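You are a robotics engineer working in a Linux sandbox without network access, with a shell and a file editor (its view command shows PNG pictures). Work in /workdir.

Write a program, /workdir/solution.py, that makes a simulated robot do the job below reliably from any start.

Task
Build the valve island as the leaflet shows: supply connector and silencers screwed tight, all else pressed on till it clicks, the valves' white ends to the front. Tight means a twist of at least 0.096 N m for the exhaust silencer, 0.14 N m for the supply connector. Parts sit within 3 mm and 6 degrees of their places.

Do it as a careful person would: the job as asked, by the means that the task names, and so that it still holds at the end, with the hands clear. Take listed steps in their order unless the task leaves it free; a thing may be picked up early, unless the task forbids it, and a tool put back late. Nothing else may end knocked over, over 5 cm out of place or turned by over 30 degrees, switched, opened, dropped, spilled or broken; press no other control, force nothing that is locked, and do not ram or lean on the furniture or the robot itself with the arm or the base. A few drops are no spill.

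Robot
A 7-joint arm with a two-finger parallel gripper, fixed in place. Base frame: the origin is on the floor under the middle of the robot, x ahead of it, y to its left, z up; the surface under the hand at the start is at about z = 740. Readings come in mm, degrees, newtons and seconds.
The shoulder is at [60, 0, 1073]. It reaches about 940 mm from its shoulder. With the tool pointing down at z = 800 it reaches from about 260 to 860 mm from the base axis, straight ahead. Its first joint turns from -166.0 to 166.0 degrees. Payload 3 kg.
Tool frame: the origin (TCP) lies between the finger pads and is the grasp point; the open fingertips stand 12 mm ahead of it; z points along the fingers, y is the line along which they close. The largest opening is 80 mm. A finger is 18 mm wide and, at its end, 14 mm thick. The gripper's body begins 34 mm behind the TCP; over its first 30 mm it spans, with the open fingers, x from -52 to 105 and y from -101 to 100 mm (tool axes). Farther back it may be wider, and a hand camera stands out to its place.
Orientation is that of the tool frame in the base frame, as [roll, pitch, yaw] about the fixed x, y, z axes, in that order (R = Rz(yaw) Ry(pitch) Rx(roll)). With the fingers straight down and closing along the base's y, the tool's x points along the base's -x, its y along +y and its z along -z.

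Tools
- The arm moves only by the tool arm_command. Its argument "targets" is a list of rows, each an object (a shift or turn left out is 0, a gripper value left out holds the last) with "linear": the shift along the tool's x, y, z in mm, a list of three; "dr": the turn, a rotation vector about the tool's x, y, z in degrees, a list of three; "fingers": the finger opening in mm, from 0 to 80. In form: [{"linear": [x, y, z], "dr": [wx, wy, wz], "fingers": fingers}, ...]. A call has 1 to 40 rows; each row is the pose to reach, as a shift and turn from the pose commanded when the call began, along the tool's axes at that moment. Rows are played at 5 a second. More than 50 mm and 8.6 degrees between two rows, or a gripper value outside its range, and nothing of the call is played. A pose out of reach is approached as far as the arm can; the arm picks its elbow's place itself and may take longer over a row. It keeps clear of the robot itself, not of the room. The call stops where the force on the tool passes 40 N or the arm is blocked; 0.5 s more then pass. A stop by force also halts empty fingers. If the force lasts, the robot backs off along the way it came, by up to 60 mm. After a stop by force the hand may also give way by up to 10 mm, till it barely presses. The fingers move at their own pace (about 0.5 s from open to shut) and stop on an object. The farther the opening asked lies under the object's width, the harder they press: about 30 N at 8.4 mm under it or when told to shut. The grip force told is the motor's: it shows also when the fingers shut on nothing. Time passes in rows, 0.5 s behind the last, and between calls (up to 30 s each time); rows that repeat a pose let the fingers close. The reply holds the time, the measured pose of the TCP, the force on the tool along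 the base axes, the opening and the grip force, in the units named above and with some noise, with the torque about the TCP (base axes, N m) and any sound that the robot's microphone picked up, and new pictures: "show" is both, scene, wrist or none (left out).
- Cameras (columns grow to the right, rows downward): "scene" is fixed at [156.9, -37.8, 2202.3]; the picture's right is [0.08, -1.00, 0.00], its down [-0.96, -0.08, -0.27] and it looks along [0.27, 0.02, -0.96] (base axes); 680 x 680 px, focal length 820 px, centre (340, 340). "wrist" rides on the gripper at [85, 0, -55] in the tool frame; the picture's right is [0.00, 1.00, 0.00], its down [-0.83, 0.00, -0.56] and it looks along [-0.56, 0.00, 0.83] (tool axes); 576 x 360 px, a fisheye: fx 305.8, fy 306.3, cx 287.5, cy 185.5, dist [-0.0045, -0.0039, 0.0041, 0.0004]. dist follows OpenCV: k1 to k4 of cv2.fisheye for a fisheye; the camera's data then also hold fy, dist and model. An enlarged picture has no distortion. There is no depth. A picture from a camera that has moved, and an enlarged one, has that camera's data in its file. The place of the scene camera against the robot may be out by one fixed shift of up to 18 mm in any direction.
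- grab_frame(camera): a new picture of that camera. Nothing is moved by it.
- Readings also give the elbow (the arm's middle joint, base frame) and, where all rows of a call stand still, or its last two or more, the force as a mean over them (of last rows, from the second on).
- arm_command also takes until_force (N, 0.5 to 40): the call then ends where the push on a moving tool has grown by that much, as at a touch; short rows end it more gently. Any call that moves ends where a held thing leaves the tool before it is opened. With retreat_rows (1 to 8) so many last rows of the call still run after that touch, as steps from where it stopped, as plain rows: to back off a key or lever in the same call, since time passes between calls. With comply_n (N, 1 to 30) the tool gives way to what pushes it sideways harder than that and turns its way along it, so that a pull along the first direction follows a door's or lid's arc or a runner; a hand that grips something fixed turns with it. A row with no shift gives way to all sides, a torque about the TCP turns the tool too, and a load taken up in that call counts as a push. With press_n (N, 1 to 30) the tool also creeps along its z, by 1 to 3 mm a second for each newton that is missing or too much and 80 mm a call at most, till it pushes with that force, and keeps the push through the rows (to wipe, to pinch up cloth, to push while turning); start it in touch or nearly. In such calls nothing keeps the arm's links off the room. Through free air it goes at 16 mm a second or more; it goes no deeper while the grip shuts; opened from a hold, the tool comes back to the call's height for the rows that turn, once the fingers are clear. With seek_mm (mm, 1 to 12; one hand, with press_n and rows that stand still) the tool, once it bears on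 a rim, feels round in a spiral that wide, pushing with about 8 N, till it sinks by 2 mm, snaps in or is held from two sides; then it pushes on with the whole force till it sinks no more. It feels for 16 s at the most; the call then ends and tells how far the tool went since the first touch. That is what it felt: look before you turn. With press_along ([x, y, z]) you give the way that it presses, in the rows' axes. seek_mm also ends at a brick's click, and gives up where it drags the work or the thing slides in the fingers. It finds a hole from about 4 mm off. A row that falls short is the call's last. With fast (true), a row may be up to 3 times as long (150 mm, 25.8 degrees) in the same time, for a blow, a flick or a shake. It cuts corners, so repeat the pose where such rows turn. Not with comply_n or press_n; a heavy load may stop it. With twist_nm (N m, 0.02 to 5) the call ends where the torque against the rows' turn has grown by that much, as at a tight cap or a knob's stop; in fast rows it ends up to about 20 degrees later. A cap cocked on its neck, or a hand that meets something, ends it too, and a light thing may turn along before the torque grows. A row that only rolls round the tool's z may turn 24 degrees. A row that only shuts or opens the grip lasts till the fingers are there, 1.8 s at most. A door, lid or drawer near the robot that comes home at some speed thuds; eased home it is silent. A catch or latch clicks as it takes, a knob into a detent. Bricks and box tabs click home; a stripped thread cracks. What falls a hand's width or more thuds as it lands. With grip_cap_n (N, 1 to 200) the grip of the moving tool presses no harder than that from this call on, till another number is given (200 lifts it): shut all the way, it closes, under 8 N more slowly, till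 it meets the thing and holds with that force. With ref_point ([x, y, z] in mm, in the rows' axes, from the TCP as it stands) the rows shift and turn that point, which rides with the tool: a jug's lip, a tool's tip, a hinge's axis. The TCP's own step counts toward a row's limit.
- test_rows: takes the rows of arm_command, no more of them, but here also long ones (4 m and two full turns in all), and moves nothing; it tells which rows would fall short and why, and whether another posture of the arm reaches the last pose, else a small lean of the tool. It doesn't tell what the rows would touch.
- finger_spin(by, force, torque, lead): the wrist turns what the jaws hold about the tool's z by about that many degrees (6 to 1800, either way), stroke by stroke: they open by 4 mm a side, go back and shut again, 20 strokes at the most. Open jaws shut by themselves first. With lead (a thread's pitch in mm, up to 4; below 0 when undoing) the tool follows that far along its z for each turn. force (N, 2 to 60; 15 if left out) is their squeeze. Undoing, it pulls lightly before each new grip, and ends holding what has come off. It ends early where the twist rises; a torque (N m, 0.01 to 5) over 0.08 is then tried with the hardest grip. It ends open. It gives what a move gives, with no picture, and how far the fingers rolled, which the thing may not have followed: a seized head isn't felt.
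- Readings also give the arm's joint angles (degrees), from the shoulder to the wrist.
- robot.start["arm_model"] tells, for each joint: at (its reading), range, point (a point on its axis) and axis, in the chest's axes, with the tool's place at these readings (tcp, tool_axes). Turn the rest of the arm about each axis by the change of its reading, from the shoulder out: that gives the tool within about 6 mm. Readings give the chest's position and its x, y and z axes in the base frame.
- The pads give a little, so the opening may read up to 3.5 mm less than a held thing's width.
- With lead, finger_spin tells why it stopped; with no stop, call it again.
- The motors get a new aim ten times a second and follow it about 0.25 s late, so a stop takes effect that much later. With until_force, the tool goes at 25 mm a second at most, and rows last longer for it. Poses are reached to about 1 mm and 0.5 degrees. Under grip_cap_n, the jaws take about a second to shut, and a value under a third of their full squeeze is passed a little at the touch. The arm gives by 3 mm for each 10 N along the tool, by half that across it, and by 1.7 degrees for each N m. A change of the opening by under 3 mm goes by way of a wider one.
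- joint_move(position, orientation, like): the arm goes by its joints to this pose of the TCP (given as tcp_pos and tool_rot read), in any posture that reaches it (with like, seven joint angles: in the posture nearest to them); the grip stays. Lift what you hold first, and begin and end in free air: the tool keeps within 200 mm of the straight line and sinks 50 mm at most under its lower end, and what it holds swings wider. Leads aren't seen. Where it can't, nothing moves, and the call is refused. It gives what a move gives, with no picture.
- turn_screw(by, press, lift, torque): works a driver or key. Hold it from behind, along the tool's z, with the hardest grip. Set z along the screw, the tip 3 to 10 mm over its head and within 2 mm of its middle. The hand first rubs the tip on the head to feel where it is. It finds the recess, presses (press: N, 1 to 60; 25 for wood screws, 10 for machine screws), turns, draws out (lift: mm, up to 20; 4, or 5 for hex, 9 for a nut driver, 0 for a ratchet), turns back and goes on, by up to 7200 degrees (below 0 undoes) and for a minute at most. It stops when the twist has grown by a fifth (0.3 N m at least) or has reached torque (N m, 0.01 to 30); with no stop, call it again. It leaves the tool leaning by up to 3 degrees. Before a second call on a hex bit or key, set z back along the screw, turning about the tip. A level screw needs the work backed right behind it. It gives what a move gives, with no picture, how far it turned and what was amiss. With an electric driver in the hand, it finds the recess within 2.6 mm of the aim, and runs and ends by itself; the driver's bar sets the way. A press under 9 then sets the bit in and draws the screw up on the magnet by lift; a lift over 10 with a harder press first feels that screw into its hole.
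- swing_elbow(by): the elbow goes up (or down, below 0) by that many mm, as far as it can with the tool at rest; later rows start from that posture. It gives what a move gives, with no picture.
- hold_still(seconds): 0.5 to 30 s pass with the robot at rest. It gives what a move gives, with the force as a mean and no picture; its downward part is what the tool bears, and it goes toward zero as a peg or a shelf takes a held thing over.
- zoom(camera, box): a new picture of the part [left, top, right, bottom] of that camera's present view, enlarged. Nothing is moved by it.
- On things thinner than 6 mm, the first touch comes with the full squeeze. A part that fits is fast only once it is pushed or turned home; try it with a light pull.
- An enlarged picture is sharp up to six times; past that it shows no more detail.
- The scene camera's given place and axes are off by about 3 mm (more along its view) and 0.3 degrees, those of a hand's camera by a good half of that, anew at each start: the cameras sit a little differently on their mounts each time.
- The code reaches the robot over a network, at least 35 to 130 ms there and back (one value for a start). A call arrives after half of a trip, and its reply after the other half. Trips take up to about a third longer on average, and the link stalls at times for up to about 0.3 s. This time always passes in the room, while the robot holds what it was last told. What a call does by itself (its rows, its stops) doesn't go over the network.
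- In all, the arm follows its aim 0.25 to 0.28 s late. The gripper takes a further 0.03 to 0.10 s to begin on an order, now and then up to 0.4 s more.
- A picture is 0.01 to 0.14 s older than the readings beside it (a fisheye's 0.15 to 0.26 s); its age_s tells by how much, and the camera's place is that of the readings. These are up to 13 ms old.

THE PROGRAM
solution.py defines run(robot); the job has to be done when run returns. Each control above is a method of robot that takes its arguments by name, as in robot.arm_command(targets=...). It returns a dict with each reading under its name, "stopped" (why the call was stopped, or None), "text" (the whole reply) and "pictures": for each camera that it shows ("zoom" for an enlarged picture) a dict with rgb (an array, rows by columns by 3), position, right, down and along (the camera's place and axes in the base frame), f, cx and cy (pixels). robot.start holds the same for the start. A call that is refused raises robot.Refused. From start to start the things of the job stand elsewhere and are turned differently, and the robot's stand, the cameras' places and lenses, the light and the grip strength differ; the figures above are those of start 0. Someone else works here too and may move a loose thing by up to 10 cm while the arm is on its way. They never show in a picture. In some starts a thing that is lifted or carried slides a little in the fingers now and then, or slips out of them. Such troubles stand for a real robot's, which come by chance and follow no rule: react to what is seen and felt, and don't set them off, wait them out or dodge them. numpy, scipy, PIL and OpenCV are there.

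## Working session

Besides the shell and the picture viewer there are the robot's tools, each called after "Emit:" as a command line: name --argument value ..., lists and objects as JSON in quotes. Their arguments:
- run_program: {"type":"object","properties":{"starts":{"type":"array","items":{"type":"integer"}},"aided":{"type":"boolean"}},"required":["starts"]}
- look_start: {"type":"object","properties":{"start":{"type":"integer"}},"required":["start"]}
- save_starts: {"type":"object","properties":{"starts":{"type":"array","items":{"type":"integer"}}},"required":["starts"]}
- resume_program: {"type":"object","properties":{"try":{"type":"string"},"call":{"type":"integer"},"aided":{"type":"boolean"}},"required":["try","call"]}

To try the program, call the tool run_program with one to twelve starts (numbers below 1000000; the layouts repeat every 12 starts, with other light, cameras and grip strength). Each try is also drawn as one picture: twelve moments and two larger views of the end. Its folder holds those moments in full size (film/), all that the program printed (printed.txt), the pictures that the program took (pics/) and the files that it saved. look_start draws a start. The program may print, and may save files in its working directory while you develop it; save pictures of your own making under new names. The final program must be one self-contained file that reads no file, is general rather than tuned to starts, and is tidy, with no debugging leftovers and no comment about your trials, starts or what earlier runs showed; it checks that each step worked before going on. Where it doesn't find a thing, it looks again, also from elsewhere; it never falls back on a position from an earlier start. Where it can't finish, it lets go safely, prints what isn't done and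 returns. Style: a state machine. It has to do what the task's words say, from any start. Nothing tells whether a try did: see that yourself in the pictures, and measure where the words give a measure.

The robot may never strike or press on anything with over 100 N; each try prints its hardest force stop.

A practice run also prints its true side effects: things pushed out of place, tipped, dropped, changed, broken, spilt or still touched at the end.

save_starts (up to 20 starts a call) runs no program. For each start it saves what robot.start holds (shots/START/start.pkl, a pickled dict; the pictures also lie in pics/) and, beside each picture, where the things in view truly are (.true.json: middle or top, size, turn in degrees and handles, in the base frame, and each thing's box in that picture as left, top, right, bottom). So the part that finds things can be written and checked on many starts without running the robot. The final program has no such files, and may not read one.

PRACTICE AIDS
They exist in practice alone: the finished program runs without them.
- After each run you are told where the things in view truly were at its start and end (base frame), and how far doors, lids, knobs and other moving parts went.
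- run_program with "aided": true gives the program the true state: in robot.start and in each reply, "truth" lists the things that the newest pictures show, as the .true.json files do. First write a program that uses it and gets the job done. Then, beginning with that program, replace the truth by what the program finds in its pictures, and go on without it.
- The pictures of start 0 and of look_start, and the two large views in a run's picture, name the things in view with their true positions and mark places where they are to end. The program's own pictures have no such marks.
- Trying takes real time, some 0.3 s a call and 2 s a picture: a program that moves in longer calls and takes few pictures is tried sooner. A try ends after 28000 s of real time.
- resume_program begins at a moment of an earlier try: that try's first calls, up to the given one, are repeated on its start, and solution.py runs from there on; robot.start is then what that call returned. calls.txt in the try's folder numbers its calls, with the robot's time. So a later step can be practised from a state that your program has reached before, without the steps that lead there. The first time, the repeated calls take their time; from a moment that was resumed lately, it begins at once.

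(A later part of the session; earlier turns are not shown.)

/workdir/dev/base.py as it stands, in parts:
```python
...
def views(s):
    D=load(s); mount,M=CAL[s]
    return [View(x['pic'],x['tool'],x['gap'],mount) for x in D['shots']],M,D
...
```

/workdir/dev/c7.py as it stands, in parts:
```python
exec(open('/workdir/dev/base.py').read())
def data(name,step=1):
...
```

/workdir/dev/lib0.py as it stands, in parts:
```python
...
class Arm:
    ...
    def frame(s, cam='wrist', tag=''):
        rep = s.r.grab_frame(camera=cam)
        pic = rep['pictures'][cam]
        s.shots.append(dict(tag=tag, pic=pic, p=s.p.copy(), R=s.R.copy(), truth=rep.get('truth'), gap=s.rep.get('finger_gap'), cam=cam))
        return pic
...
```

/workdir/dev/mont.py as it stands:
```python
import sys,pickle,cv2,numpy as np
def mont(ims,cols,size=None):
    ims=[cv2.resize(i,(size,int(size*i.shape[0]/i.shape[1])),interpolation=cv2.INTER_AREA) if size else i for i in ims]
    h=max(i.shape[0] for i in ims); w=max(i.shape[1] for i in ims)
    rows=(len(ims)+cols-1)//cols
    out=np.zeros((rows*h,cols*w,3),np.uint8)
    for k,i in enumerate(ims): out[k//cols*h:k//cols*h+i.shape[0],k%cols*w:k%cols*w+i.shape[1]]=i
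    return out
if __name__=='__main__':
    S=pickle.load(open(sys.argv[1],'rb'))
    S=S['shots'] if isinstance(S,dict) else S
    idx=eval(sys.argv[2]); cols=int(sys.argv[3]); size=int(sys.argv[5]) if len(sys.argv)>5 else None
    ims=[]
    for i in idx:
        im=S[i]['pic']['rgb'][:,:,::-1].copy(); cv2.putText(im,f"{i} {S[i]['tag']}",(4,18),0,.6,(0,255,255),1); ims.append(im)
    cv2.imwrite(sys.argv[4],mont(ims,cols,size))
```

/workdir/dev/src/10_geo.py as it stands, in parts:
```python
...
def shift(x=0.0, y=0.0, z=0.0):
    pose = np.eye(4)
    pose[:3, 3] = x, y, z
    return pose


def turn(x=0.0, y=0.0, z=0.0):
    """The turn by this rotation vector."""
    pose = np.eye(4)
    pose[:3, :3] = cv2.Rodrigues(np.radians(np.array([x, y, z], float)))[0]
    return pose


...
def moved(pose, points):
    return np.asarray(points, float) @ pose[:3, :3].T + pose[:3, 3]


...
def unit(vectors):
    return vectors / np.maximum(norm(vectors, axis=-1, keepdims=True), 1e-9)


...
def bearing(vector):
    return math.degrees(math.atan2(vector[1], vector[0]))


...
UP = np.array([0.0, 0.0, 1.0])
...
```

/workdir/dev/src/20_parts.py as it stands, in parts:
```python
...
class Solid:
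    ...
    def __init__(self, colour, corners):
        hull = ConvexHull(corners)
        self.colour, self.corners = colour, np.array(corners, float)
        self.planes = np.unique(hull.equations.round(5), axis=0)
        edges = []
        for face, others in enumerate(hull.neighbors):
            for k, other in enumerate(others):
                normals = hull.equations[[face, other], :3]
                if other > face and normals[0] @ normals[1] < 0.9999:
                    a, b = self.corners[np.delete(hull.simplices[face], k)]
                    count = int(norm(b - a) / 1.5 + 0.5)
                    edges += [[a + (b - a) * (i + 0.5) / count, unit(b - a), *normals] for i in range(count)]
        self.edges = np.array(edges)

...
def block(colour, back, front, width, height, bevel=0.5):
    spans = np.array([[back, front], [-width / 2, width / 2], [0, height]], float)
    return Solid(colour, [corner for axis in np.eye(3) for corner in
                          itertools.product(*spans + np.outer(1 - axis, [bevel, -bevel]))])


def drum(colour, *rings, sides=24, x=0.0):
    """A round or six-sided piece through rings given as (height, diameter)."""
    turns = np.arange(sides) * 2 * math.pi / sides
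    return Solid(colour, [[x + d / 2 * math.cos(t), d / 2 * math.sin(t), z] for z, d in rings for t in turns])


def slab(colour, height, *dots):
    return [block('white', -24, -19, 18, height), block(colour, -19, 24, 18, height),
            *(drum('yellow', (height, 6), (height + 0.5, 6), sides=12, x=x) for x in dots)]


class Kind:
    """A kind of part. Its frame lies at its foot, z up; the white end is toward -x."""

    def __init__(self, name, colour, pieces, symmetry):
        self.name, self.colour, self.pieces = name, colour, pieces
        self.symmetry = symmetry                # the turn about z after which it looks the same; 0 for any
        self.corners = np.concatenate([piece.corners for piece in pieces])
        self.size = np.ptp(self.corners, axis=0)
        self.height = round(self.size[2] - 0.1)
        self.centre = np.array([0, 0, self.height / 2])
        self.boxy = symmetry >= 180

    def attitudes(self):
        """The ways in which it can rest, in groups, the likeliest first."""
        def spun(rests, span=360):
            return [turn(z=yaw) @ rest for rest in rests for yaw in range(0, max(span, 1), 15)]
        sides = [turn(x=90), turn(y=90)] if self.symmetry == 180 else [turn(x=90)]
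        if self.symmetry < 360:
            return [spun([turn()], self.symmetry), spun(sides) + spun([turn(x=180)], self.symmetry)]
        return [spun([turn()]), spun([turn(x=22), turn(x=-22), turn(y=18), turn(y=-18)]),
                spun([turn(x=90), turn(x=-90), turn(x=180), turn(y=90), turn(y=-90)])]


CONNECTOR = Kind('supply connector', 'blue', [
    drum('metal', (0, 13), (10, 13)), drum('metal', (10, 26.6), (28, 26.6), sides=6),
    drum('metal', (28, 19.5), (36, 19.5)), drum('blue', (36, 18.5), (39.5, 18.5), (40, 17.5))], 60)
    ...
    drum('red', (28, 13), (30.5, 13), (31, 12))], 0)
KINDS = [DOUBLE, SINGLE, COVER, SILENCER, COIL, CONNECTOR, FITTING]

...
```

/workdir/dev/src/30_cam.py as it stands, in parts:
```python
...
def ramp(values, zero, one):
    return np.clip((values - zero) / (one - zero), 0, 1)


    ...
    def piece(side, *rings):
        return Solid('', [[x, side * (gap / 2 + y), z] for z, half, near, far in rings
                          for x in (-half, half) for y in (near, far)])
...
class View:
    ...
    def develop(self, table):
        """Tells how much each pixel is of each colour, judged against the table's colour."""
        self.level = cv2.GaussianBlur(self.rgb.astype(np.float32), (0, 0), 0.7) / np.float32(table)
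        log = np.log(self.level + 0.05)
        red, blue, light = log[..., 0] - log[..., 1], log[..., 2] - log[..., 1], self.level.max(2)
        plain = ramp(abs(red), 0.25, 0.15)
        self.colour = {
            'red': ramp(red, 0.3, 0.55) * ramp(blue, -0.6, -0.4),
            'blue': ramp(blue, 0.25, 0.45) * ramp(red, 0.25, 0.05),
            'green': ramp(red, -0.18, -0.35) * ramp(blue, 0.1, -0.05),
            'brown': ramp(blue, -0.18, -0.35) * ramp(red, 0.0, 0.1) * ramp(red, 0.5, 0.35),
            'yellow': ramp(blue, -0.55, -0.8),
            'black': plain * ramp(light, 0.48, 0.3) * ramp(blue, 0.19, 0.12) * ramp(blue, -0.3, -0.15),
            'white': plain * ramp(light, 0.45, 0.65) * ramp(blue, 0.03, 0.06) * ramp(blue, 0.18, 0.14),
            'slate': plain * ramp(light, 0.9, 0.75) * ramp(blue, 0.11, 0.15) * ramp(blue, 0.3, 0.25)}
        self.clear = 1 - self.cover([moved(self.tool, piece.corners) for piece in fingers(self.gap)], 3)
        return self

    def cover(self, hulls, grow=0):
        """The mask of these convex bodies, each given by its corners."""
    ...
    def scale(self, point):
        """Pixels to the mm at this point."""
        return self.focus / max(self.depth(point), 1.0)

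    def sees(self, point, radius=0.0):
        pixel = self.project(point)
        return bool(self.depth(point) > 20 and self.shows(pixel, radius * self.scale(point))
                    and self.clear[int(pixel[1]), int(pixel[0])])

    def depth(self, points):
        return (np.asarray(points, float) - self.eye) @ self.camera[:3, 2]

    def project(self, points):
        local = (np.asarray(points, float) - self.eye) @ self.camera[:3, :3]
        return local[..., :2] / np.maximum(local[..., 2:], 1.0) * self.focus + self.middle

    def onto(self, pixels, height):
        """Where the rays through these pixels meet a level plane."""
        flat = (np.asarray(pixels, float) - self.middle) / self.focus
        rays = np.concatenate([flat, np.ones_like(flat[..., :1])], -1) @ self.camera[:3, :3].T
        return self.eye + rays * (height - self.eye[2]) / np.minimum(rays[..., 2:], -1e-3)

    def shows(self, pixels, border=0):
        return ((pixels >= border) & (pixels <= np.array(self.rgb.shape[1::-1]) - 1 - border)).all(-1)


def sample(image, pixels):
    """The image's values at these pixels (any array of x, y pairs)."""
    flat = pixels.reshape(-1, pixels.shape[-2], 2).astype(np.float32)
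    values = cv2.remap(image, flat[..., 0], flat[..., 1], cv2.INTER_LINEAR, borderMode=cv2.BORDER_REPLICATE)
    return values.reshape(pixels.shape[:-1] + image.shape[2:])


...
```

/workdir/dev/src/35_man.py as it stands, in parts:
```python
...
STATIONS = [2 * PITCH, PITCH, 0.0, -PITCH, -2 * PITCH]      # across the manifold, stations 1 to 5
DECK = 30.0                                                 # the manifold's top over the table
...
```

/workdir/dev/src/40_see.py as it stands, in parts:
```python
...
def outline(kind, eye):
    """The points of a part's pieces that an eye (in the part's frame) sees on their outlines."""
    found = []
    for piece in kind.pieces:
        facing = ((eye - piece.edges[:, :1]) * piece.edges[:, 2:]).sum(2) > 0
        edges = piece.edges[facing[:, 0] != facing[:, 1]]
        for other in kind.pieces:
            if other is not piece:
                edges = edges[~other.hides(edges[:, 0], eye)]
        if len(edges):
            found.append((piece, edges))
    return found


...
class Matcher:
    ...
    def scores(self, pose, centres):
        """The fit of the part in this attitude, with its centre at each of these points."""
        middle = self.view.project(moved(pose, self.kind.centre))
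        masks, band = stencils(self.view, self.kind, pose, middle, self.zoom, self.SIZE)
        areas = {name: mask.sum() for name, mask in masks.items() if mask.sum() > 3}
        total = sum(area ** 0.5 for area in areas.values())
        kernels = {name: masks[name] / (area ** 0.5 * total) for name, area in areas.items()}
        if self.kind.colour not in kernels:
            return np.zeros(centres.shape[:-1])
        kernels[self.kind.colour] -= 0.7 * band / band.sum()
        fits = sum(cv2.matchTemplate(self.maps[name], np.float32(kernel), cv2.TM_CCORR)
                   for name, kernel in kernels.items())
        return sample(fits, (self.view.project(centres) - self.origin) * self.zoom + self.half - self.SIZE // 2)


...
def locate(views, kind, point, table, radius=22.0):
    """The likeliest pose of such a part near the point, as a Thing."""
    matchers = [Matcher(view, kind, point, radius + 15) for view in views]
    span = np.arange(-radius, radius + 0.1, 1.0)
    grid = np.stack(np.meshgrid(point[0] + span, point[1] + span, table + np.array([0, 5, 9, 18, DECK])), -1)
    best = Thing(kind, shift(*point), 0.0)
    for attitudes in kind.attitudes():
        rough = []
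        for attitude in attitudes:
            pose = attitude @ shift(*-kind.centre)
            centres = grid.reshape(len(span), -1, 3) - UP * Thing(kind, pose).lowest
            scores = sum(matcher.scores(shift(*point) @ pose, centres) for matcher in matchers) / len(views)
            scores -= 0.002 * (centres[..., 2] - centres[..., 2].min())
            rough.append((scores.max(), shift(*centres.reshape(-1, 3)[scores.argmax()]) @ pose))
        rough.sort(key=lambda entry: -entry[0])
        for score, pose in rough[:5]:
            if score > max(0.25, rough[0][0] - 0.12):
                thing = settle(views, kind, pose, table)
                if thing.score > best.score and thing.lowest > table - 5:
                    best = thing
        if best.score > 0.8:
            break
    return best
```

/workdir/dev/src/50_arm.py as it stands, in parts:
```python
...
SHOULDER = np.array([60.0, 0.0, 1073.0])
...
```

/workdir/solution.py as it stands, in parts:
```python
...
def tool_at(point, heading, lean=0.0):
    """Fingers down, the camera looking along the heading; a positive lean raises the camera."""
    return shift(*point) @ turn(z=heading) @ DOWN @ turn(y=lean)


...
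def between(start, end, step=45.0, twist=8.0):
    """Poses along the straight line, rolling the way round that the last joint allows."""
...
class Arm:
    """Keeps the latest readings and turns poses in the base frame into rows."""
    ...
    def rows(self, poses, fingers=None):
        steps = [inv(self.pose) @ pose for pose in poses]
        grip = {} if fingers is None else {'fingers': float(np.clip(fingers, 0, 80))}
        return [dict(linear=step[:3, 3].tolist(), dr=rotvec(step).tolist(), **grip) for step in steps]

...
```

View /workdir/v/a.png

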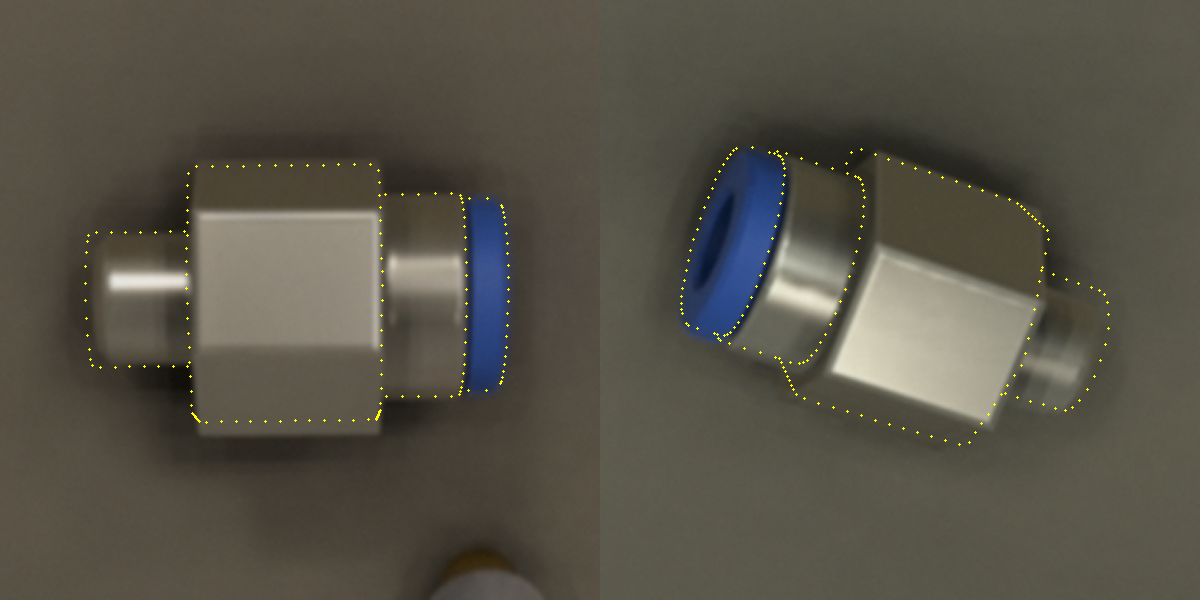

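```bash
cd /workdir; python3 - <<'E'
p='dev/src/20_parts.py'; s=open(p).read()
a=s.index("def slab"); b=s.index("class Kind")
s=s[:a]+'''def slab(colour, height, *dots):
    return [block('white', -24, -18.9, 18, height - 0.2), block(colour, -18.9, 24, 18, height - 0.2),
            *(drum('yellow', (height - 0.2, 5.9), (height + 0.7, 5.9), sides=12, x=x) for x in dots)]


'''+s[b:]
s=s.replace("def __init__(self, name, colour, pieces, symmetry):\n        self.name, self.colour, self.pieces = name, colour, pieces","def __init__(self, name, colour, height, symmetry, pieces):\n        self.name, self.colour, self.height, self.pieces = name, colour, height, pieces")
s=s.replace("        self.height = round(self.size[2] - 0.1)\n","")
a=s.index("CONNECTOR = "); b=s.index("KINDS = ")
s=s[:a]+'''CONNECTOR = Kind('supply connector', 'blue', 40, 60, [
    drum('metal', (0, 11), (1.5, 13), (10, 13)), drum('metal', (10, 26.6), (28, 26.6), sides=6),
    drum('metal', (28, 20), (36, 20)), drum('blue', (36, 19), (39.4, 19), (40, 18))])
SILENCER = Kind('exhaust silencer', 'brown', 45, 60, [
    drum('metal', (0, 10), (9, 10)), drum('brown', (9.4, 19.8), (15, 19.8), sides=6),
    drum('brown', (15, 18), (42.6, 18), (45, 14.4))])
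COVER = Kind('blanking cover', 'green', 18, 360, slab('green', 18))
SINGLE = Kind('single valve', 'blue', 32, 360, slab('blue', 32, -11.5))
DOUBLE = Kind('double valve', 'red', 38, 360, slab('red', 38, -11.5, 17))
COIL = Kind('solenoid coil', 'black', 34, 180, [
    block('black', -12, 12, 18, 33.4, 1.2), drum('yellow', (33.4, 6.9), (34.7, 6.9), sides=12)])
FITTING = Kind('hose fitting', 'red', 31, 0, [
    drum('brown', (0, 7.7), (1, 8.7), (10, 8.7)), drum('white', (10, 14), (27.2, 14), (28, 13)),
    drum('red', (28, 13), (30.5, 13), (31, 12))])
'''+s[b:]
open(p,'w').write(s)

p='dev/src/40_see.py'; s=open(p).read()
s=s.replace("""        edges = piece.edges[facing[:, 0] != facing[:, 1]]
""","""        creased = ((piece.edges[:, 2] * piece.edges[:, 3]).sum(1) < 0.6) & (piece.colour == 'metal')
        edges = piece.edges[(facing[:, 0] != facing[:, 1]) | creased & facing[:, 0]]
""")
s=s.replace("""        kernels[self.kind.colour] -= 0.7 * band / band.sum()
""","""        kernels[self.kind.colour] -= 0.7 * band / band.sum()
        if 'yellow' in masks and 'yellow' not in kernels:
            kernels['yellow'] = -0.006 * masks[self.kind.colour]
""")
s=s.replace("""    for attitudes in kind.attitudes():
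        rough = []""","""    for rank, attitudes in enumerate(kind.attitudes()):
        rough = []""")
s=s.replace("if thing.score > best.score and","if thing.score > best.score + 0.03 * (rank > 0) and")
open(p,'w').write(s)
E
cat > dev/src/45_room.py <<'E'


# ---------------------------------------------------------------- what stands on the table

class Box:
    def __init__(self, pose, *spans):
        spans = np.array(spans, float)
        self.pose, self.half = pose @ shift(*spans.mean(1)), np.ptp(spans, axis=1) / 2

    @property
    def corners(self):
        return moved(self.pose, list(itertools.product(*zip(-self.half, self.half))))


def bounds(thing):
    return Box(thing.pose, *zip(thing.kind.corners.min(0), thing.kind.corners.max(0)))


def clearance(boxes, others):
    """The least gap between two sets of boxes; below 0 where they overlap."""
    a, b = np.array([box.pose for box in boxes])[:, None], np.array([box.pose for box in others])[None]
    axes_a, axes_b = np.broadcast_arrays(a[..., :3, :3].swapaxes(2, 3), b[..., :3, :3].swapaxes(2, 3))
    crossed = np.cross(axes_a[:, :, :, None], axes_b[:, :, None]).reshape(len(boxes), len(others), 9, 3)
    crossed = np.where(norm(crossed, axis=3, keepdims=True) > 0.01, unit(crossed), UP)
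    axes = np.concatenate([axes_a, axes_b, crossed], 2)
    gaps = abs(axes @ (a - b)[..., :3, 3:])
    gaps -= abs(axes @ a[..., :3, :3]) @ np.array([box.half for box in boxes])[:, None, :, None]
    gaps -= abs(axes @ b[..., :3, :3]) @ np.array([box.half for box in others])[None, :, :, None]
    return float(gaps.max(2).min())


class Room:
    """The manifold, the leaflet, the trays and the parts, as last seen."""
    LEAFLET_WIDTH, LEAFLET_HEIGHT, LEAFLET_LEAN = 420.0, 300.0, 18.0

    def __init__(self, manifold):
        self.manifold = manifold
        self.table = manifold[2, 3] - DECK
        self.top = Box(shift(z=self.table), (-2000, 2000), (-2000, 2000), (-50, 0))
        self.body = Box(manifold, (-57, 60), (-147, 147), (-DECK, 0))
        self.feet = Box(manifold, (-57, 60), (-166, 166), (-DECK, 7 - DECK))
        self.sockets = Box(manifold, (25, 55), (-81, 81), (0, 6))
        self.leaflet, self.trays = [], []
        self.loose, self.fitted = [], []

    def obstacles(self, but=None):
        things = [bounds(thing) for thing in self.loose + self.fitted if thing is not but]
        return [self.top, self.body, self.feet, self.sockets] + self.leaflet + self.trays + things

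    def plan_view(self, views, images, height, cell):
        """The mean of the views' images as they fall on a level plane, on a grid in the manifold's frame."""
        grid = np.stack(np.meshgrid(np.arange(-400, 400, cell), np.arange(-650, 650, cell), height - DECK,
                                    indexing='ij'), -1)[:, :, 0]
        points = moved(self.manifold, grid)
        total = count = 0
        for view, image in zip(views, images):
            pixels = view.project(points)
            seen = view.shows(pixels) * sample(view.clear * (1 - view.cover([self.body.corners], 2)), pixels)
            total, count = total + seen * sample(image, pixels), count + seen
        return np.float32(total / np.maximum(count, 1)), grid

    def find_leaflet(self, views):
        """Its foot is the nearest long straight line on the table behind the manifold."""
        edges = [np.float32(cv2.morphologyEx(np.log(view.level[..., 1] + 0.05), cv2.MORPH_GRADIENT, np.ones((3, 3))) > 0.07)
                 for view in views]
        image, grid = self.plan_view(views, edges, 0, 2.0)
        middle, lines = (image.shape[1] / 2, image.shape[0] / 2), []
        for yaw in np.arange(-25, 25.1, 0.5):
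            turned = cv2.warpAffine(image, cv2.getRotationMatrix2D(middle, -yaw, 1), image.shape[::-1])
            share = cv2.blur(turned, (int(self.LEAFLET_WIDTH / 2), 1), borderType=cv2.BORDER_CONSTANT)
            lines += [(share[row].max(), yaw, grid[row, share[row].argmax()]) for row in range(len(share))
                      if grid[row, 0, 0] > 70 and share[row].max() > 0.6]
        if not lines:
            return False
        nearest = min(foot[0] for _, _, foot in lines)
        _, yaw, foot = max((line for line in lines if line[2][0] < nearest + 6), key=lambda line: line[0])
        pose = self.manifold @ turn(z=yaw) @ shift(*foot) @ turn(y=self.LEAFLET_LEAN)
        half = self.LEAFLET_WIDTH / 2 + 8
        self.leaflet = [Box(pose, (-3, 60), (-half, half), (0, self.LEAFLET_HEIGHT))]
        return True

    def find_trays(self, views):
        """The wide grey patch is the valves' shallow tray, any other a rack."""
        images = [view.colour['slate'] * (1 - view.cover([box.corners for box in self.leaflet])) for view in views]
        self.trays = []
        for height, shallow in ((8, True), (18, False)):
            image, grid = self.plan_view(views, images, height, 2.0)
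            mask = cv2.morphologyEx(np.uint8(image > 0.4), cv2.MORPH_OPEN, np.ones((3, 3)))
            for contour in cv2.findContours(mask, cv2.RETR_EXTERNAL, cv2.CHAIN_APPROX_SIMPLE)[0]:
                corners = grid[contour[:, 0, 1], contour[:, 0, 0], :2]
                middle, size, yaw = cv2.minAreaRect(np.float32(corners))
                if not 80 < min(size) <= max(size) < 300 or (max(size) > 208) != shallow:
                    continue
                pose = self.manifold @ shift(*middle, -DECK) @ turn(z=yaw)
                x, y = np.array(size) / 2 + 1.5
                if shallow:
                    self.trays += [Box(pose, xs, ys, (0, height)) for side in (-1, 1) for xs, ys in (
                        ((side * (x - 7), side * x), (-y, y)), ((-x, x), (side * (y - 7), side * y)))]
                self.trays.append(Box(pose, (-x, x), (-y, y), (0, 5 if shallow else height)))

    def fixed_colours(self, view, colour):
        """The mask of what has this colour and is no loose part."""
        hulls = [box.corners for box in self.leaflet] + [bounds(thing).corners for thing in self.fitted]
        if colour in ('green', 'brown'):
            hulls += [Box(self.manifold, (-24, 24), (y - 9, y + 9), (0, 6 if colour == 'brown' else 0)).corners
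                      for y in STATIONS]
        if colour == 'black':
            hulls += [self.sockets.corners] + [Box(self.manifold, (-57, 60), (side * 146, side * 166), (-DECK, 5 - DECK)).corners
                                               for side in (-1, 1)]
        return view.cover(hulls, 2)

    def find_parts(self, views, known=()):
        """All loose parts that the views show, beyond those known."""
        found = list(known)
        tried = []
        for kind in KINDS:
            patches = []
            for view in views:
                mask = np.uint8(view.colour[kind.colour] > 0.5) * view.clear * (1 - self.fixed_colours(view, kind.colour))
                if kind is COIL:
                    mask = cv2.morphologyEx(mask, cv2.MORPH_OPEN, np.ones((5, 5)))
                count, labels, stats, _ = cv2.connectedComponentsWithStats(mask)
                patches += [(view, np.argwhere(labels == k)[:, ::-1]) for k in range(1, count) if stats[k, 4] > 15]
            for view, pixels in sorted(patches, key=lambda patch: -len(patch[1])):
                for _ in range(3):
                    explained = view.cover([bounds(thing).corners for thing in found], 3)
                    pixels = pixels[explained[pixels[:, 1], pixels[:, 0]] == 0]
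                    if not len(pixels):
                        break
                    point = view.onto(pixels[norm(pixels - pixels.mean(0), axis=1).argmin()], self.table + 22)
                    area = len(pixels) / view.scale(point) ** 2
                    if not kind.patch[0] < area < kind.patch[1] or not self.in_reach(point) \
                            or any(kind is other and norm(point - spot) < 8 for other, spot in tried):
                        break
                    tried.append((kind, point))
                    showing = sorted((other for other in views if other.sees(point, 12)), key=lambda other: -other.scale(point))
                    thing = locate(showing[:3], kind, point, self.table) if showing else None
                    if not thing or thing.score < 0.5 or any(norm(thing.centre - other.centre) < 11 for other in found):
                        break
                    found.append(thing)
        return found[len(known):]

    @staticmethod
    def in_reach(point):
        return 200 < norm((point - SHOULDER)[:2]) < 930
E
python3 - <<'E'
p='/workdir/dev/src/20_parts.py'; s=open(p).read()
s=s.replace("KINDS = [","""for _k, _p in ((CONNECTOR, (35, 700)), (SILENCER, (150, 3000)), (COVER, (250, 3000)), (SINGLE, (480, 9000)), (DOUBLE, (400, 9000)), (COIL, (220, 9000)), (FITTING, (18, 400))):
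    _k.patch = _p
KINDS = [""")
open(p,'w').write(s)
E
cat > dev/c8.py <<'E'
exec(open('/workdir/dev/base.py').read())
KN={k.name:k for k in KINDS}
def perr(th,t):
    e=th.centre-np.array(t['centre']); sy=th.kind.symmetry
    dy=(bearing(th.pose[:3,0])-t['yaw']-90+sy/2)%sy-sy/2 if sy else 0
    return e,dy
ims=[]
for s in eval(sys.argv[1]):
    V,M,D=views(s); V=V[5:13]; t0=time.time()
    tab=np.median(np.concatenate([v.rgb[100:300].reshape(-1,3) for v in V[:4]]),0)
    for v in V: v.develop(tab)
    R=Room(M); ok=R.find_leaflet(V); R.find_trays(V); t1=time.time()
    F=R.find_parts(V); msg=[]; left=list(F); es=[]
    for t in D['start']:
        c=[f for f in left if f.kind.name==t['name'] and norm(f.centre-t['centre'])<15]
        if not c: msg.append(f"MISS {t['name']} {moved(inv(M),t['centre']).round()}"); continue
        left.remove(c[0]); e,dy=perr(c[0],t); es.append((norm(e),c[0].score))
        if norm(e)>4 or (abs(dy)>8 and c[0].kind.boxy) or abs(c[0].tilt-t['tilt'])>8: msg.append(f"{t['name'][:8]} e{norm(e):.0f} y{dy:.0f} t{c[0].tilt:.0f}/{t['tilt']} s{c[0].score:.2f}")
    for f in left: msg.append(f"EXTRA {f.kind.name} {moved(inv(M),f.centre).round()} {f.score:.2f}")
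    print(s,ok,[tuple((2*b.half[:2]).round()) for b in R.trays if b.half[:2].min()>10].__repr__().replace('np.float64',''),f"{t1-t0:.1f} {time.time()-t1:.1f}s e{np.median(es,0)[0]:.1f} smin{np.min(es,0)[1]:.2f}",'; '.join(msg))
    for v in V[5:7][s%2:][:1]:
        im=v.rgb[:,:,::-1].copy()
        for b in R.leaflet+R.trays:
            c=b.corners; px=v.project(c)
            for i in range(8):
                for j in (1,2,4):
                    if not i&j and min(v.depth(c[[i,i|j]]))>10: cv2.line(im,tuple(px[i].round().astype(int)),tuple(px[i|j].round().astype(int)),(0,255,255),1)
        ims.append(im)
cv2.imwrite('v/a.png',mont(ims,4,450))
E
time python3 dev/c8.py "range(12,24)"
```

```text
12 True [((231.0), (149.0)), ((107.0), (188.0))] 0.9 8.6s e0.7 smin0.62 single v e0 y-0 t180/0 s0.81; single v e0 y0 t180/0 s0.81
13 True [((233.0), (151.0)), ((185.0), (109.0))] 0.8 12.4s e1.2 smin0.53 single v e3 y-1 t177/5 s0.78; MISS solenoid coil [129. 129. -13.]; MISS solenoid coil [119.  44. -13.]; EXTRA supply connector [ 230. -219.  -13.] 0.57; EXTRA supply connector [ 205. -174.    9.] 0.53
14 True [((231.0), (152.0)), ((185.0), (103.0))] 0.7 7.6s e0.6 smin0.51 single v e1 y-0 t180/0 s0.83; EXTRA supply connector [277. -56. -18.] 0.53; EXTRA supply connector [ 249. -103.   11.] 0.51
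15 True [((231.0), (149.0)), ((185.0), (107.0))] 0.7 6.2s e1.3 smin0.60 MISS solenoid coil [171.  63. -13.]; MISS solenoid coil [151. 144. -13.]; MISS solenoid coil [ 85. 175. -13.]; EXTRA supply connector [275. -74.  -9.] 0.60; EXTRA supply connector [274. -32.  -9.] 0.61
16 True [((231.0), (153.0)), ((109.0), (185.0))] 0.8 6.2s e0.6 smin0.68 hose fit e5 y0 t0/0 s0.68; EXTRA solenoid coil [ -19. -156.  -13.] 0.59
17 True [((231.0), (151.0)), ((187.0), (108.0))] 0.7 9.8s e0.8 smin0.56 single v e1 y0 t180/0 s0.77; MISS blanking cover [164. 304. -21.]; MISS solenoid coil [111. 148. -13.]; EXTRA supply connector [252. -61. -14.] 0.59
18 True [((231.0), (151.0)), ((110.0), (187.0))] 0.8 8.5s e1.0 smin0.61 EXTRA solenoid coil [ -12. -155.  -13.] 0.53
19 True [((233.0), (153.0)), ((188.0), (111.0))] 0.7 6.9s e0.7 smin0.64 single v e1 y0 t175/0 s0.84; single v e1 y0 t180/0 s0.72
20 True [((234.0), (153.0)), ((108.0), (188.0))] 0.8 4.8s e1.0 smin0.70 
21 True [((233.0), (153.0)), ((187.0), (113.0))] 0.8 8.9s e0.8 smin0.61 single v e1 y1 t180/0 s0.80; single v e1 y0 t180/0 s0.81; MISS hose fitting [105. 109. -15.]; EXTRA supply connector [ 233. -141.    9.] 0.52
22 True [((231.0), (149.0)), ((187.0), (105.0))] 0.7 11.5s e0.7 smin0.57 single v e1 y-0 t180/0 s0.80; single v e1 y0 t180/0 s0.68; MISS solenoid coil [102.  33. -13.]; MISS solenoid coil [121. 296. -13.]; MISS solenoid coil [147. 163. -13.]; EXTRA solenoid coil [  -3. -156.  -14.] 0.54; EXTRA supply connector [250. -89. -14.] 0.60
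23 True [((154.0), (232.0)), ((189.0), (109.0))] 0.8 6.9s e0.6 smin0.67 MISS solenoid coil [124. 335. -13.]; MISS solenoid coil [145. 131. -13.]; EXTRA supply connector [ 243. -140.   12.] 0.50; EXTRA supply connector [277. -61. -18.] 0.55; EXTRA hose fitting [272.  35. -23.] 0.54
real	1m48.655s
user	1m48.792s
sys	0m1.337s
```

View /workdir/v/a.png

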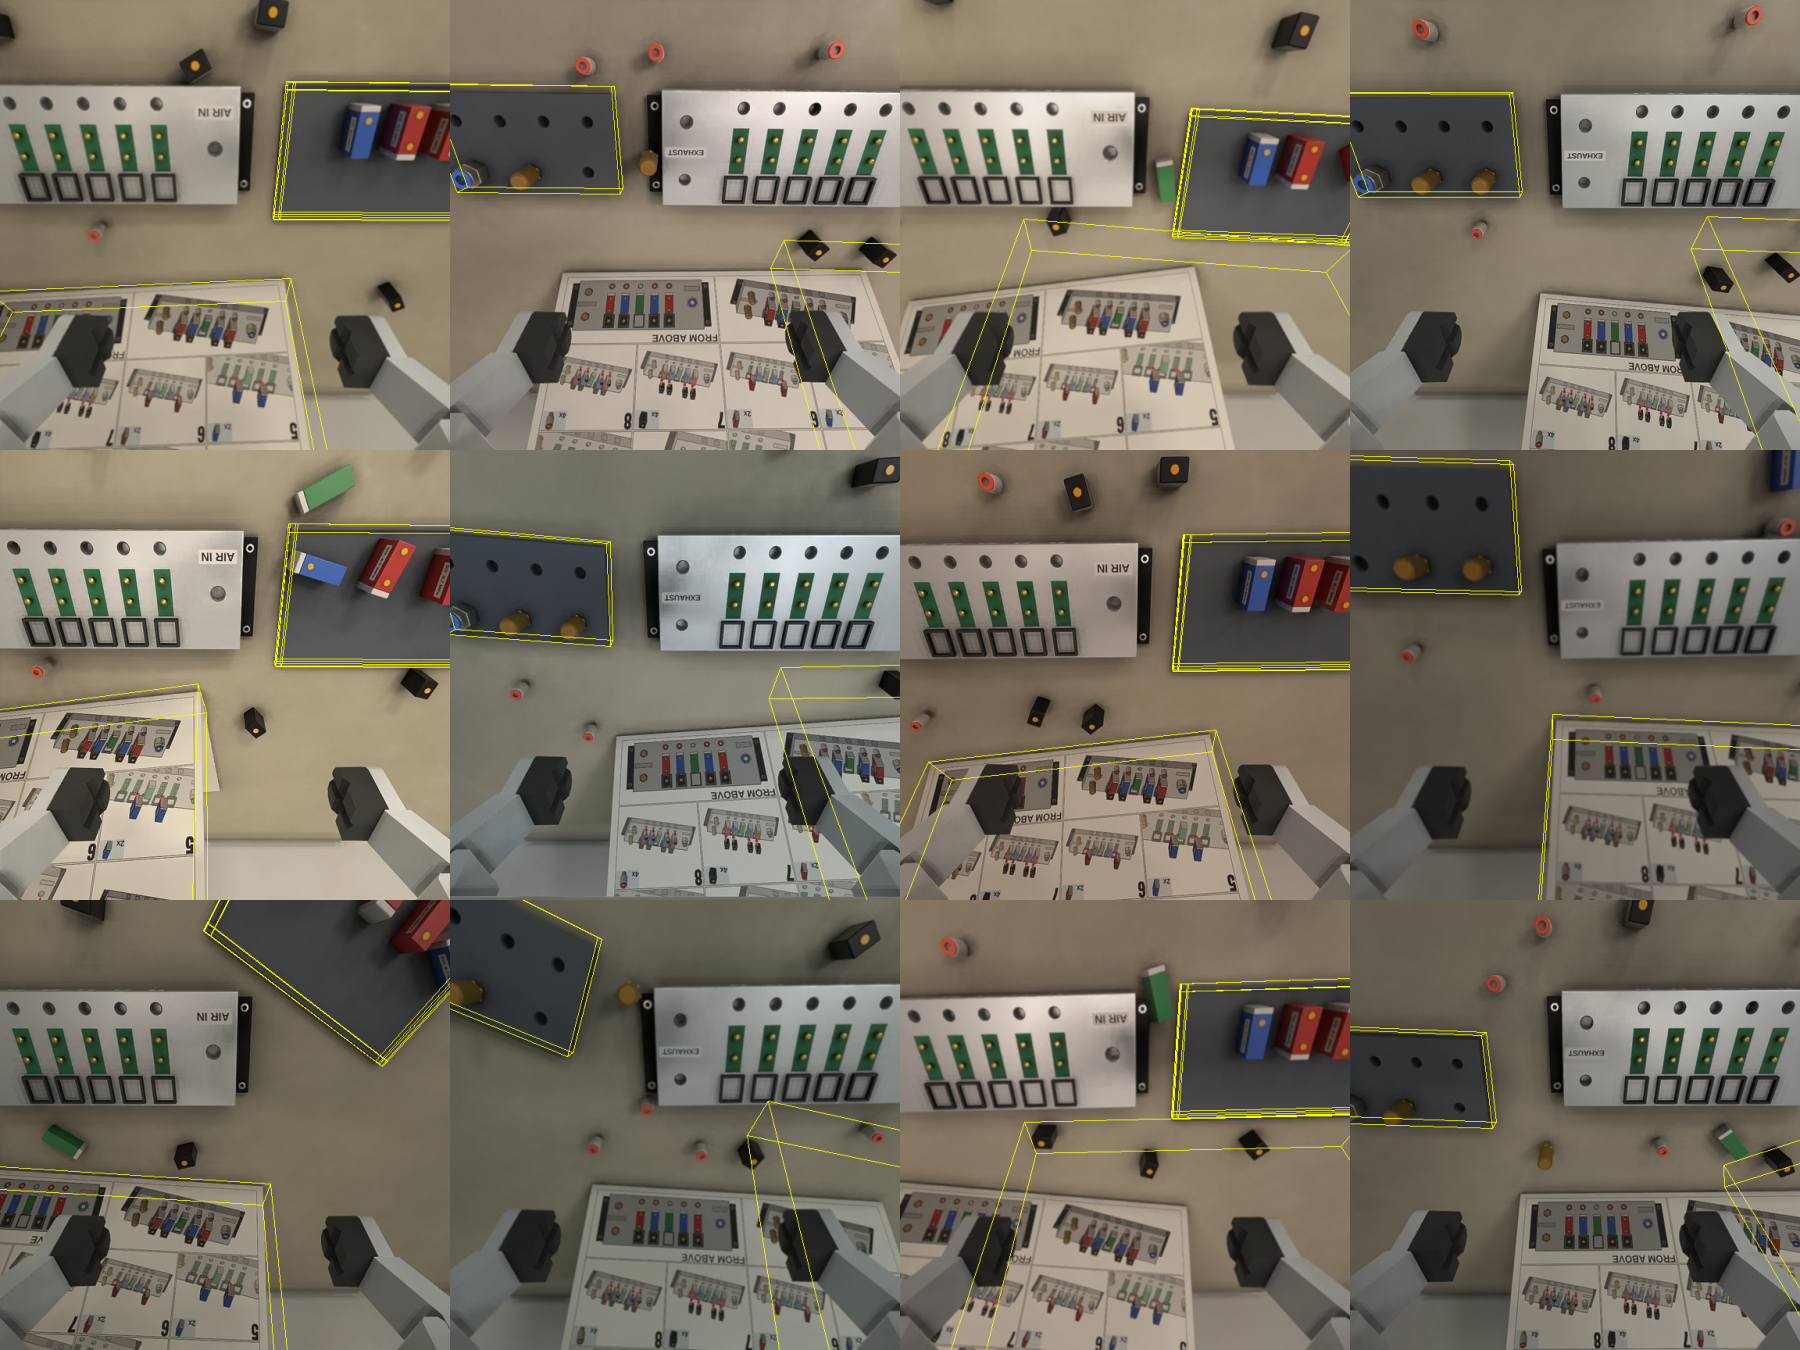

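```bash
cd /workdir; python3 - <<'E'
p='dev/src/45_room.py'; s=open(p).read()
s=s.replace("""        edges = [np.float32(cv2.morphologyEx(np.log(view.level[..., 1] + 0.05), cv2.MORPH_GRADIENT, np.ones((3, 3))) > 0.07)
                 for view in views]
""","""        edges = []
        for view in views:
            step = cv2.morphologyEx(np.log(view.level[..., 1] + 0.05), cv2.MORPH_GRADIENT, np.ones((3, 3)))
            patches = np.maximum(view.colour['slate'], view.colour['black'])
            patches = cv2.dilate(cv2.erode(patches, np.ones((5, 5))), np.ones((17, 17)))
            edges.append(np.float32((step > 0.07) & (patches < 0.5)))
""")
s=s.replace("""            hulls += [self.sockets.corners] + [Box(self.manifold, (-57, 60), (side * 146, side * 166), (-DECK, 5 - DECK)).corners
                                               for side in (-1, 1)]
""","""            foot = np.array([[x, y, z] for x in (-57, 60) for y, z in ((146, 0), (146, -DECK), (166, 5 - DECK), (166, -DECK))])
            hulls += [self.sockets.corners] + [moved(self.manifold, foot * [1, side, 1]) for side in (-1, 1)]
""")
open(p,'w').write(s)
p='dev/src/40_see.py'; s=open(p).read()
a=s.index("        areas = {name: mask.sum()"); b=s.index("        fits = sum(")
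s=s[:a]+'''        areas = {name: mask.sum() for name, mask in masks.items() if mask.sum() > 3 and name != 'yellow'}
        if self.kind.colour not in areas:
            return np.zeros(centres.shape[:-1])
        total = sum(area ** 0.5 for area in areas.values())
        kernels = {name: masks[name] / (area ** 0.5 * total) for name, area in areas.items()}
        kernels[self.kind.colour] -= 0.7 * band / band.sum()
        if 'yellow' in masks:
            far = cv2.erode(1 - masks['yellow'], np.ones((3, 3))) * masks[self.kind.colour]
            kernels['yellow'] = 0.1 * masks['yellow'] / max(masks['yellow'].sum(), 20) - 0.004 * far
'''+s[b:]
open(p,'w').write(s)
p='dev/src/30_cam.py'; s=open(p).read()
s=s.replace("'yellow': ramp(blue, -0.55, -0.8)","'yellow': ramp(blue, -0.3, -0.6) * ramp(light, 0.4, 0.6)")
open(p,'w').write(s)
E
(python3 dev/c8.py "range(12,18)" > /tmp/o1 & python3 dev/c8.py "range(18,24)" > /tmp/o2; wait; cat /tmp/o1 /tmp/o2) | sed 's/\[((.*))\]//'
```

```text
12 True  0.9 4.0s e0.7 smin0.62 
13 True  0.8 5.5s e1.0 smin0.53 
14 True  0.8 4.3s e0.6 smin0.51 
15 True  0.9 4.8s e1.2 smin0.60 
16 True  0.8 4.3s e0.6 smin0.68 hose fit e5 y0 t0/0 s0.68
17 True  0.8 4.6s e0.7 smin0.56 
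18 True  0.9 5.2s e1.0 smin0.61 
19 True  0.8 4.7s e0.7 smin0.64 
20 True  0.9 3.7s e1.0 smin0.70 solenoid e4 y-1 t11/0 s0.99
21 True  0.9 4.6s e0.7 smin0.62 
22 True  0.9 10.3s e0.7 smin0.57 
23 True  0.7 3.6s e0.6 smin0.67 
```

```bash
cd /workdir; cat > dev/e6.py <<'E'

def run(robot):
    arm = Arm(robot)
    am=robot.start['arm_model']; print(am)
    for P,h,l in (((700,0,780),0,0),((900,0,780),0,0),((600,0,780),-130,0),((330,0,780),0,50),((700,0,780),0,50),((850,0,780),0,-50),((450,0,780),0,-50),((750,0,780),90,50),((400,0,780),90,-50),((600,0,780),180,50),((600,0,780),180,-50)):
        T=tool_at(P,h,l); ps=between(arm.pose,T,200,30)
        r=robot.test_rows(targets=arm.rows(ps))
        print(P,h,l,len(ps),{k:v for k,v in r.items() if k!='pictures'})
E
cat dev/src/*.py dev/e6.py > solution.py
```

```text
(no output)
```

Emit:
run_program --starts '[12]' --aided true

```text
start 12: the program ran to its end; ended at 1 s after 11 calls; force stops 0; side effects: none; picture: runs/009_start12/film.png
truly, at the start (base frame, mm): double valve middle [569.0, 340.0, 764.0], turned -90.0 degrees; single valve middle [569.0, 382.0, 761.0], turned 90.0 degrees; blanking cover middle [635.0, 501.0, 749.0], turned -101.0 degrees; single valve middle [569.0, 256.0, 761.0], turned -90.0 degrees; double valve middle [569.0, 298.0, 764.0], turned 90.0 degrees; solenoid coil middle [790.0, 355.0, 757.0], turned -60.0 degrees; hose fitting middle [735.0, -387.0, 755.0], turned 63.0 degrees; solenoid coil middle [514.0, 96.0, 757.0], turned 28.0 degrees; hose fitting middle [706.0, -323.0, 755.0], turned -131.0 degrees; solenoid coil middle [477.0, 160.0, 757.0], turned -6.0 degrees; hose fitting middle [736.0, -262.0, 755.0], turned -33.0 degrees; solenoid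 coil middle [484.0, -84.0, 757.0], turned -1.0 degrees; hose fitting middle [686.0, -31.0, 755.0], turned 142.0 degrees; exhaust silencer middle [555.0, -221.0, 771.0], turned -70.0 degrees; exhaust silencer middle [576.0, -277.0, 771.0], turned -70.0 degrees; supply connector middle [611.0, -485.0, 760.0], turned -3.0 degrees
truly, at the end (base frame, mm): double valve middle [569.0, 340.0, 764.0], turned -90.0 degrees; single valve middle [569.0, 382.0, 761.0], turned 90.0 degrees; blanking cover middle [635.0, 501.0, 749.0], turned -101.0 degrees; single valve middle [569.0, 256.0, 761.0], turned -90.0 degrees; double valve middle [569.0, 298.0, 764.0], turned 90.0 degrees; solenoid coil middle [790.0, 355.0, 757.0], turned -60.0 degrees; hose fitting middle [735.0, -387.0, 755.0], turned 63.0 degrees; solenoid coil middle [514.0, 96.0, 757.0], turned 28.0 degrees; hose fitting middle [706.0, -323.0, 755.0], turned -131.0 degrees; solenoid coil middle [477.0, 160.0, 757.0], turned -6.0 degrees; hose fitting middle [736.0, -262.0, 755.0], turned -33.0 degrees; solenoid coil middle [484.0, -84.0, 757.0], turned -1.0 degrees; hose fitting middle [686.0, -31.0, 755.0], turned 142.0 degrees; exhaust silencer middle [555.0, -221.0, 771.0], turned -70.0 degrees; exhaust silencer middle [576.0, -277.0, 771.0], turned -70.0 degrees; supply connector middle [611.0, -485.0, 760.0], turned -3.0 degrees
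he arm reaches the last pose)', 'would fall short': 'row 8 (row 8: joint 2, 7 at its end (1 is at the shoulder); short by 4.0 mm and 25.0 degrees; another posture of the arm reaches the last pose)', 'truth': [{'name': 'double valve', 'centre': [569.0, 340.0, 764.0], 'size': [18.0, 48.0, 38.0], 'yaw': -90.0, 'tilt': 0, 'foot_top_z': [745.0, 783.0]}, {'name': 'single valve', 'centre': [569.0, 382.0, 761.0], 'size': [18.0, 48.0, 32.0], 'yaw': 90.0, 'tilt': 0, 'foot_top_z': [745.0, 777.0]}, {'name': 'blanking cover', 'centre': [635.0, 501.0, 749.0], 'size': [18.0, 48.0, 18.0], 'yaw': -101.0, 'tilt': 0, 'foot_top_z': [740.0, 758.0]}, {'name': 'single valve', 'centre': [569.0, 256.0, 761.0], 'size': [18.0, 48.0, 32.0], 'yaw': -90.0, 'tilt': 0, 'foot_top_z': [745.0, 777.0]}, {'name': 'double valve', 'centre': [569.0, 298.0, 764.0], 'size': [18.0, 48.0, 38.0], 'yaw': 90.0, 'tilt': 0, 'foot_top_z': [745.0, 783.0]}, {'name': 'solenoid coil', 'centre': [790.0, 355.0, 757.0], 'size': [18.0, 24.0, 34.0], 'yaw': -60.0, 'tilt': 0, 'foot_top_z': [740.0, 774.0]}, {'name': 'hose fitting', 'centre': [735.0, -387.0, 755.0], 'size': [14.0, 14.0, 31.0], 'yaw': 63.0, 'tilt': 0, 'foot_top_z': [740.0, 771.0]}, {'name': 'solenoid coil', 'centre': [514.0, 96.0, 757.0], 'size': [18.0, 24.0, 34.0], 'yaw': 28.0, 'tilt': 0, 'foot_top_z': [740.0, 774.0]}, {'name': 'hose fitting', 'centre': [706.0, -323.0, 755.0], 'size': [14.0, 14.0, 31.0], 'yaw': -131.0, 'tilt': 0, 'foot_top_z': [740.0, 771.0]}, {'name': 'solenoid coil', 'centre': [477.0, 160.0, 757.0], 'size': [18.0, 24.0, 34.0], 'yaw': -6.0, 'tilt': 0, 'foot_top_z': [740.0, 774.0]}, {'name': 'hose fitting', 'centre': [736.0, -262.0, 755.0], 'size': [14.0, 14.0, 31.0], 'yaw': -33.0, 'tilt': 0, 'foot_top_z': [740.0, 771.0]}, {'name': 'solenoid coil',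 'centre': [484.0, -84.0, 757.0], 'size': [18.0, 24.0, 34.0], 'yaw': -1.0, 'tilt': 0, 'foot_top_z': [740.0, 774.0]}, {'name': 'hose fitting', 'centre': [686.0, -31.0, 755.0], 'size': [14.0, 14.0, 31.0], 'yaw': 142.0, 'tilt': 0, 'foot_top_z': [740.0, 771.0]}, {'name': 'exhaust silencer', 'centre': [555.0, -221.0, 771.0], 'size': [20.0, 18.0, 45.0], 'yaw': -70.0, 'tilt': 0, 'foot_top_z': [749.0, 794.0]}, {'name': 'exhaust silencer', 'centre': [576.0, -277.0, 771.0], 'size': [20.0, 18.0, 45.0], 'yaw': -70.0, 'tilt': 0, 'foot_top_z': [749.0, 794.0]}, {'name': 'supply connector', 'centre': [611.0, -485.0, 760.0], 'size': [27.0, 23.0, 40.0], 'yaw': -3.0, 'tilt': 0, 'foot_top_z': [740.0, 780.0]}]}
```

```bash
cd /workdir; sed "s/, 'truth'.*//; s/'text': '[^']*'//" runs/009_start12/printed.txt | cut -c1-1300
```

```text
{'at': [23.37, -10.75, 1.68, 131.5, 0.36, 59.26, 24.83], 'range': [[-164.0, 164.0], [-99.0, 99.0], [-164.0, 164.0], [6.0, 174.0], [-164.0, 164.0], [-33.0, 179.0], [-209.0, 119.0]], 'point': [[60.0, 0.0, 0.0], [60.0, 0.0, 0.0], [5.9, -23.4, 310.5], [79.3, 11.0, 325.8], [416.8, 167.8, 200.4], [416.8, 167.8, 200.4], [496.7, 204.8, 93.4]], 'axis': [[0.0, 0.0, 1.0], [-0.3967, 0.9179, 0.0], [-0.1713, -0.074, 0.9824], [-0.4231, 0.9061, -0.0055], [0.7799, 0.3611, -0.5112], [-0.4201, 0.9075, 0.0], [0.0, 0.0, -1.0]], 'slides': [False, False, False, False, False, False, False], 'tcp': [496.7, 204.8, -6.6], 'tool_axes': [[-1.0, -0.0002, 0.0], [-0.0002, 1.0, 0.0], [0.0, 0.0, -1.0]]}
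(700, 0, 780) 0 0 3 {'stopped': None, , 'every row is in reach': ''
(900, 0, 780) 0 0 3 {'stopped': None, , 'would fall short': 'row 3 (row 3: the arm is stretched; short by 46.0 mm and 0.0 degrees; no clear posture reaches the last pose from here)'
(600, 0, 780) -130 0 5 {'stopped': None, , 'every row is in reach': ''
(330, 0, 780) 0 50 2 {'stopped': None, , 'every row is in reach': ''
(700, 0, 780) 0 50 3 {'stopped': None, , 'would fall short': 'row 3 (row 3: the arm is stretched; short by 28.0 mm and 3.0 degrees; no clear posture reaches the last pose from here; it does with the tool turned by [14.0, -21.0, -16.0] degrees about the base axes)'
(850, 0, 780) 0 -50 3 {'stopped': None, , 'every row is in reach': ''
(450, 0, 780) 0 -50 2 {'stopped': None, , 'would fall short': 'row 2 (row 2: joint 5 at its end (1 is at the shoulder); short by 25.0 mm and 4.0 degrees; no clear posture reaches the last pose from here; it does with the tool turned by [-10.0, 0.0, -11.0] degrees about the base axes)'
(750, 0, 780) 90 50 5 {'stopped': None, , 'every row is in reach': ''
(400, 0, 780) 90 -50 5 {'stopped': None, , 'every row is in reach': ''
(600, 0, 780) 180 50 8 {'stopped': None, , 'would fall short': 'row 8 (row 8: joint 6 at its end (1 is at the shoulder); short by 8.0 mm and 52.0 degrees; another posture of the arm reaches the last pose)'
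(600, 0, 780) 180 -50 8 {'stopped': None, , 'would fall short': 'row 8 (row 8: joint 2, 7 at its end (1 is at the shoulder); short by 4.0 mm and 25.0 degrees; another posture of the arm reaches the last pose)'
```

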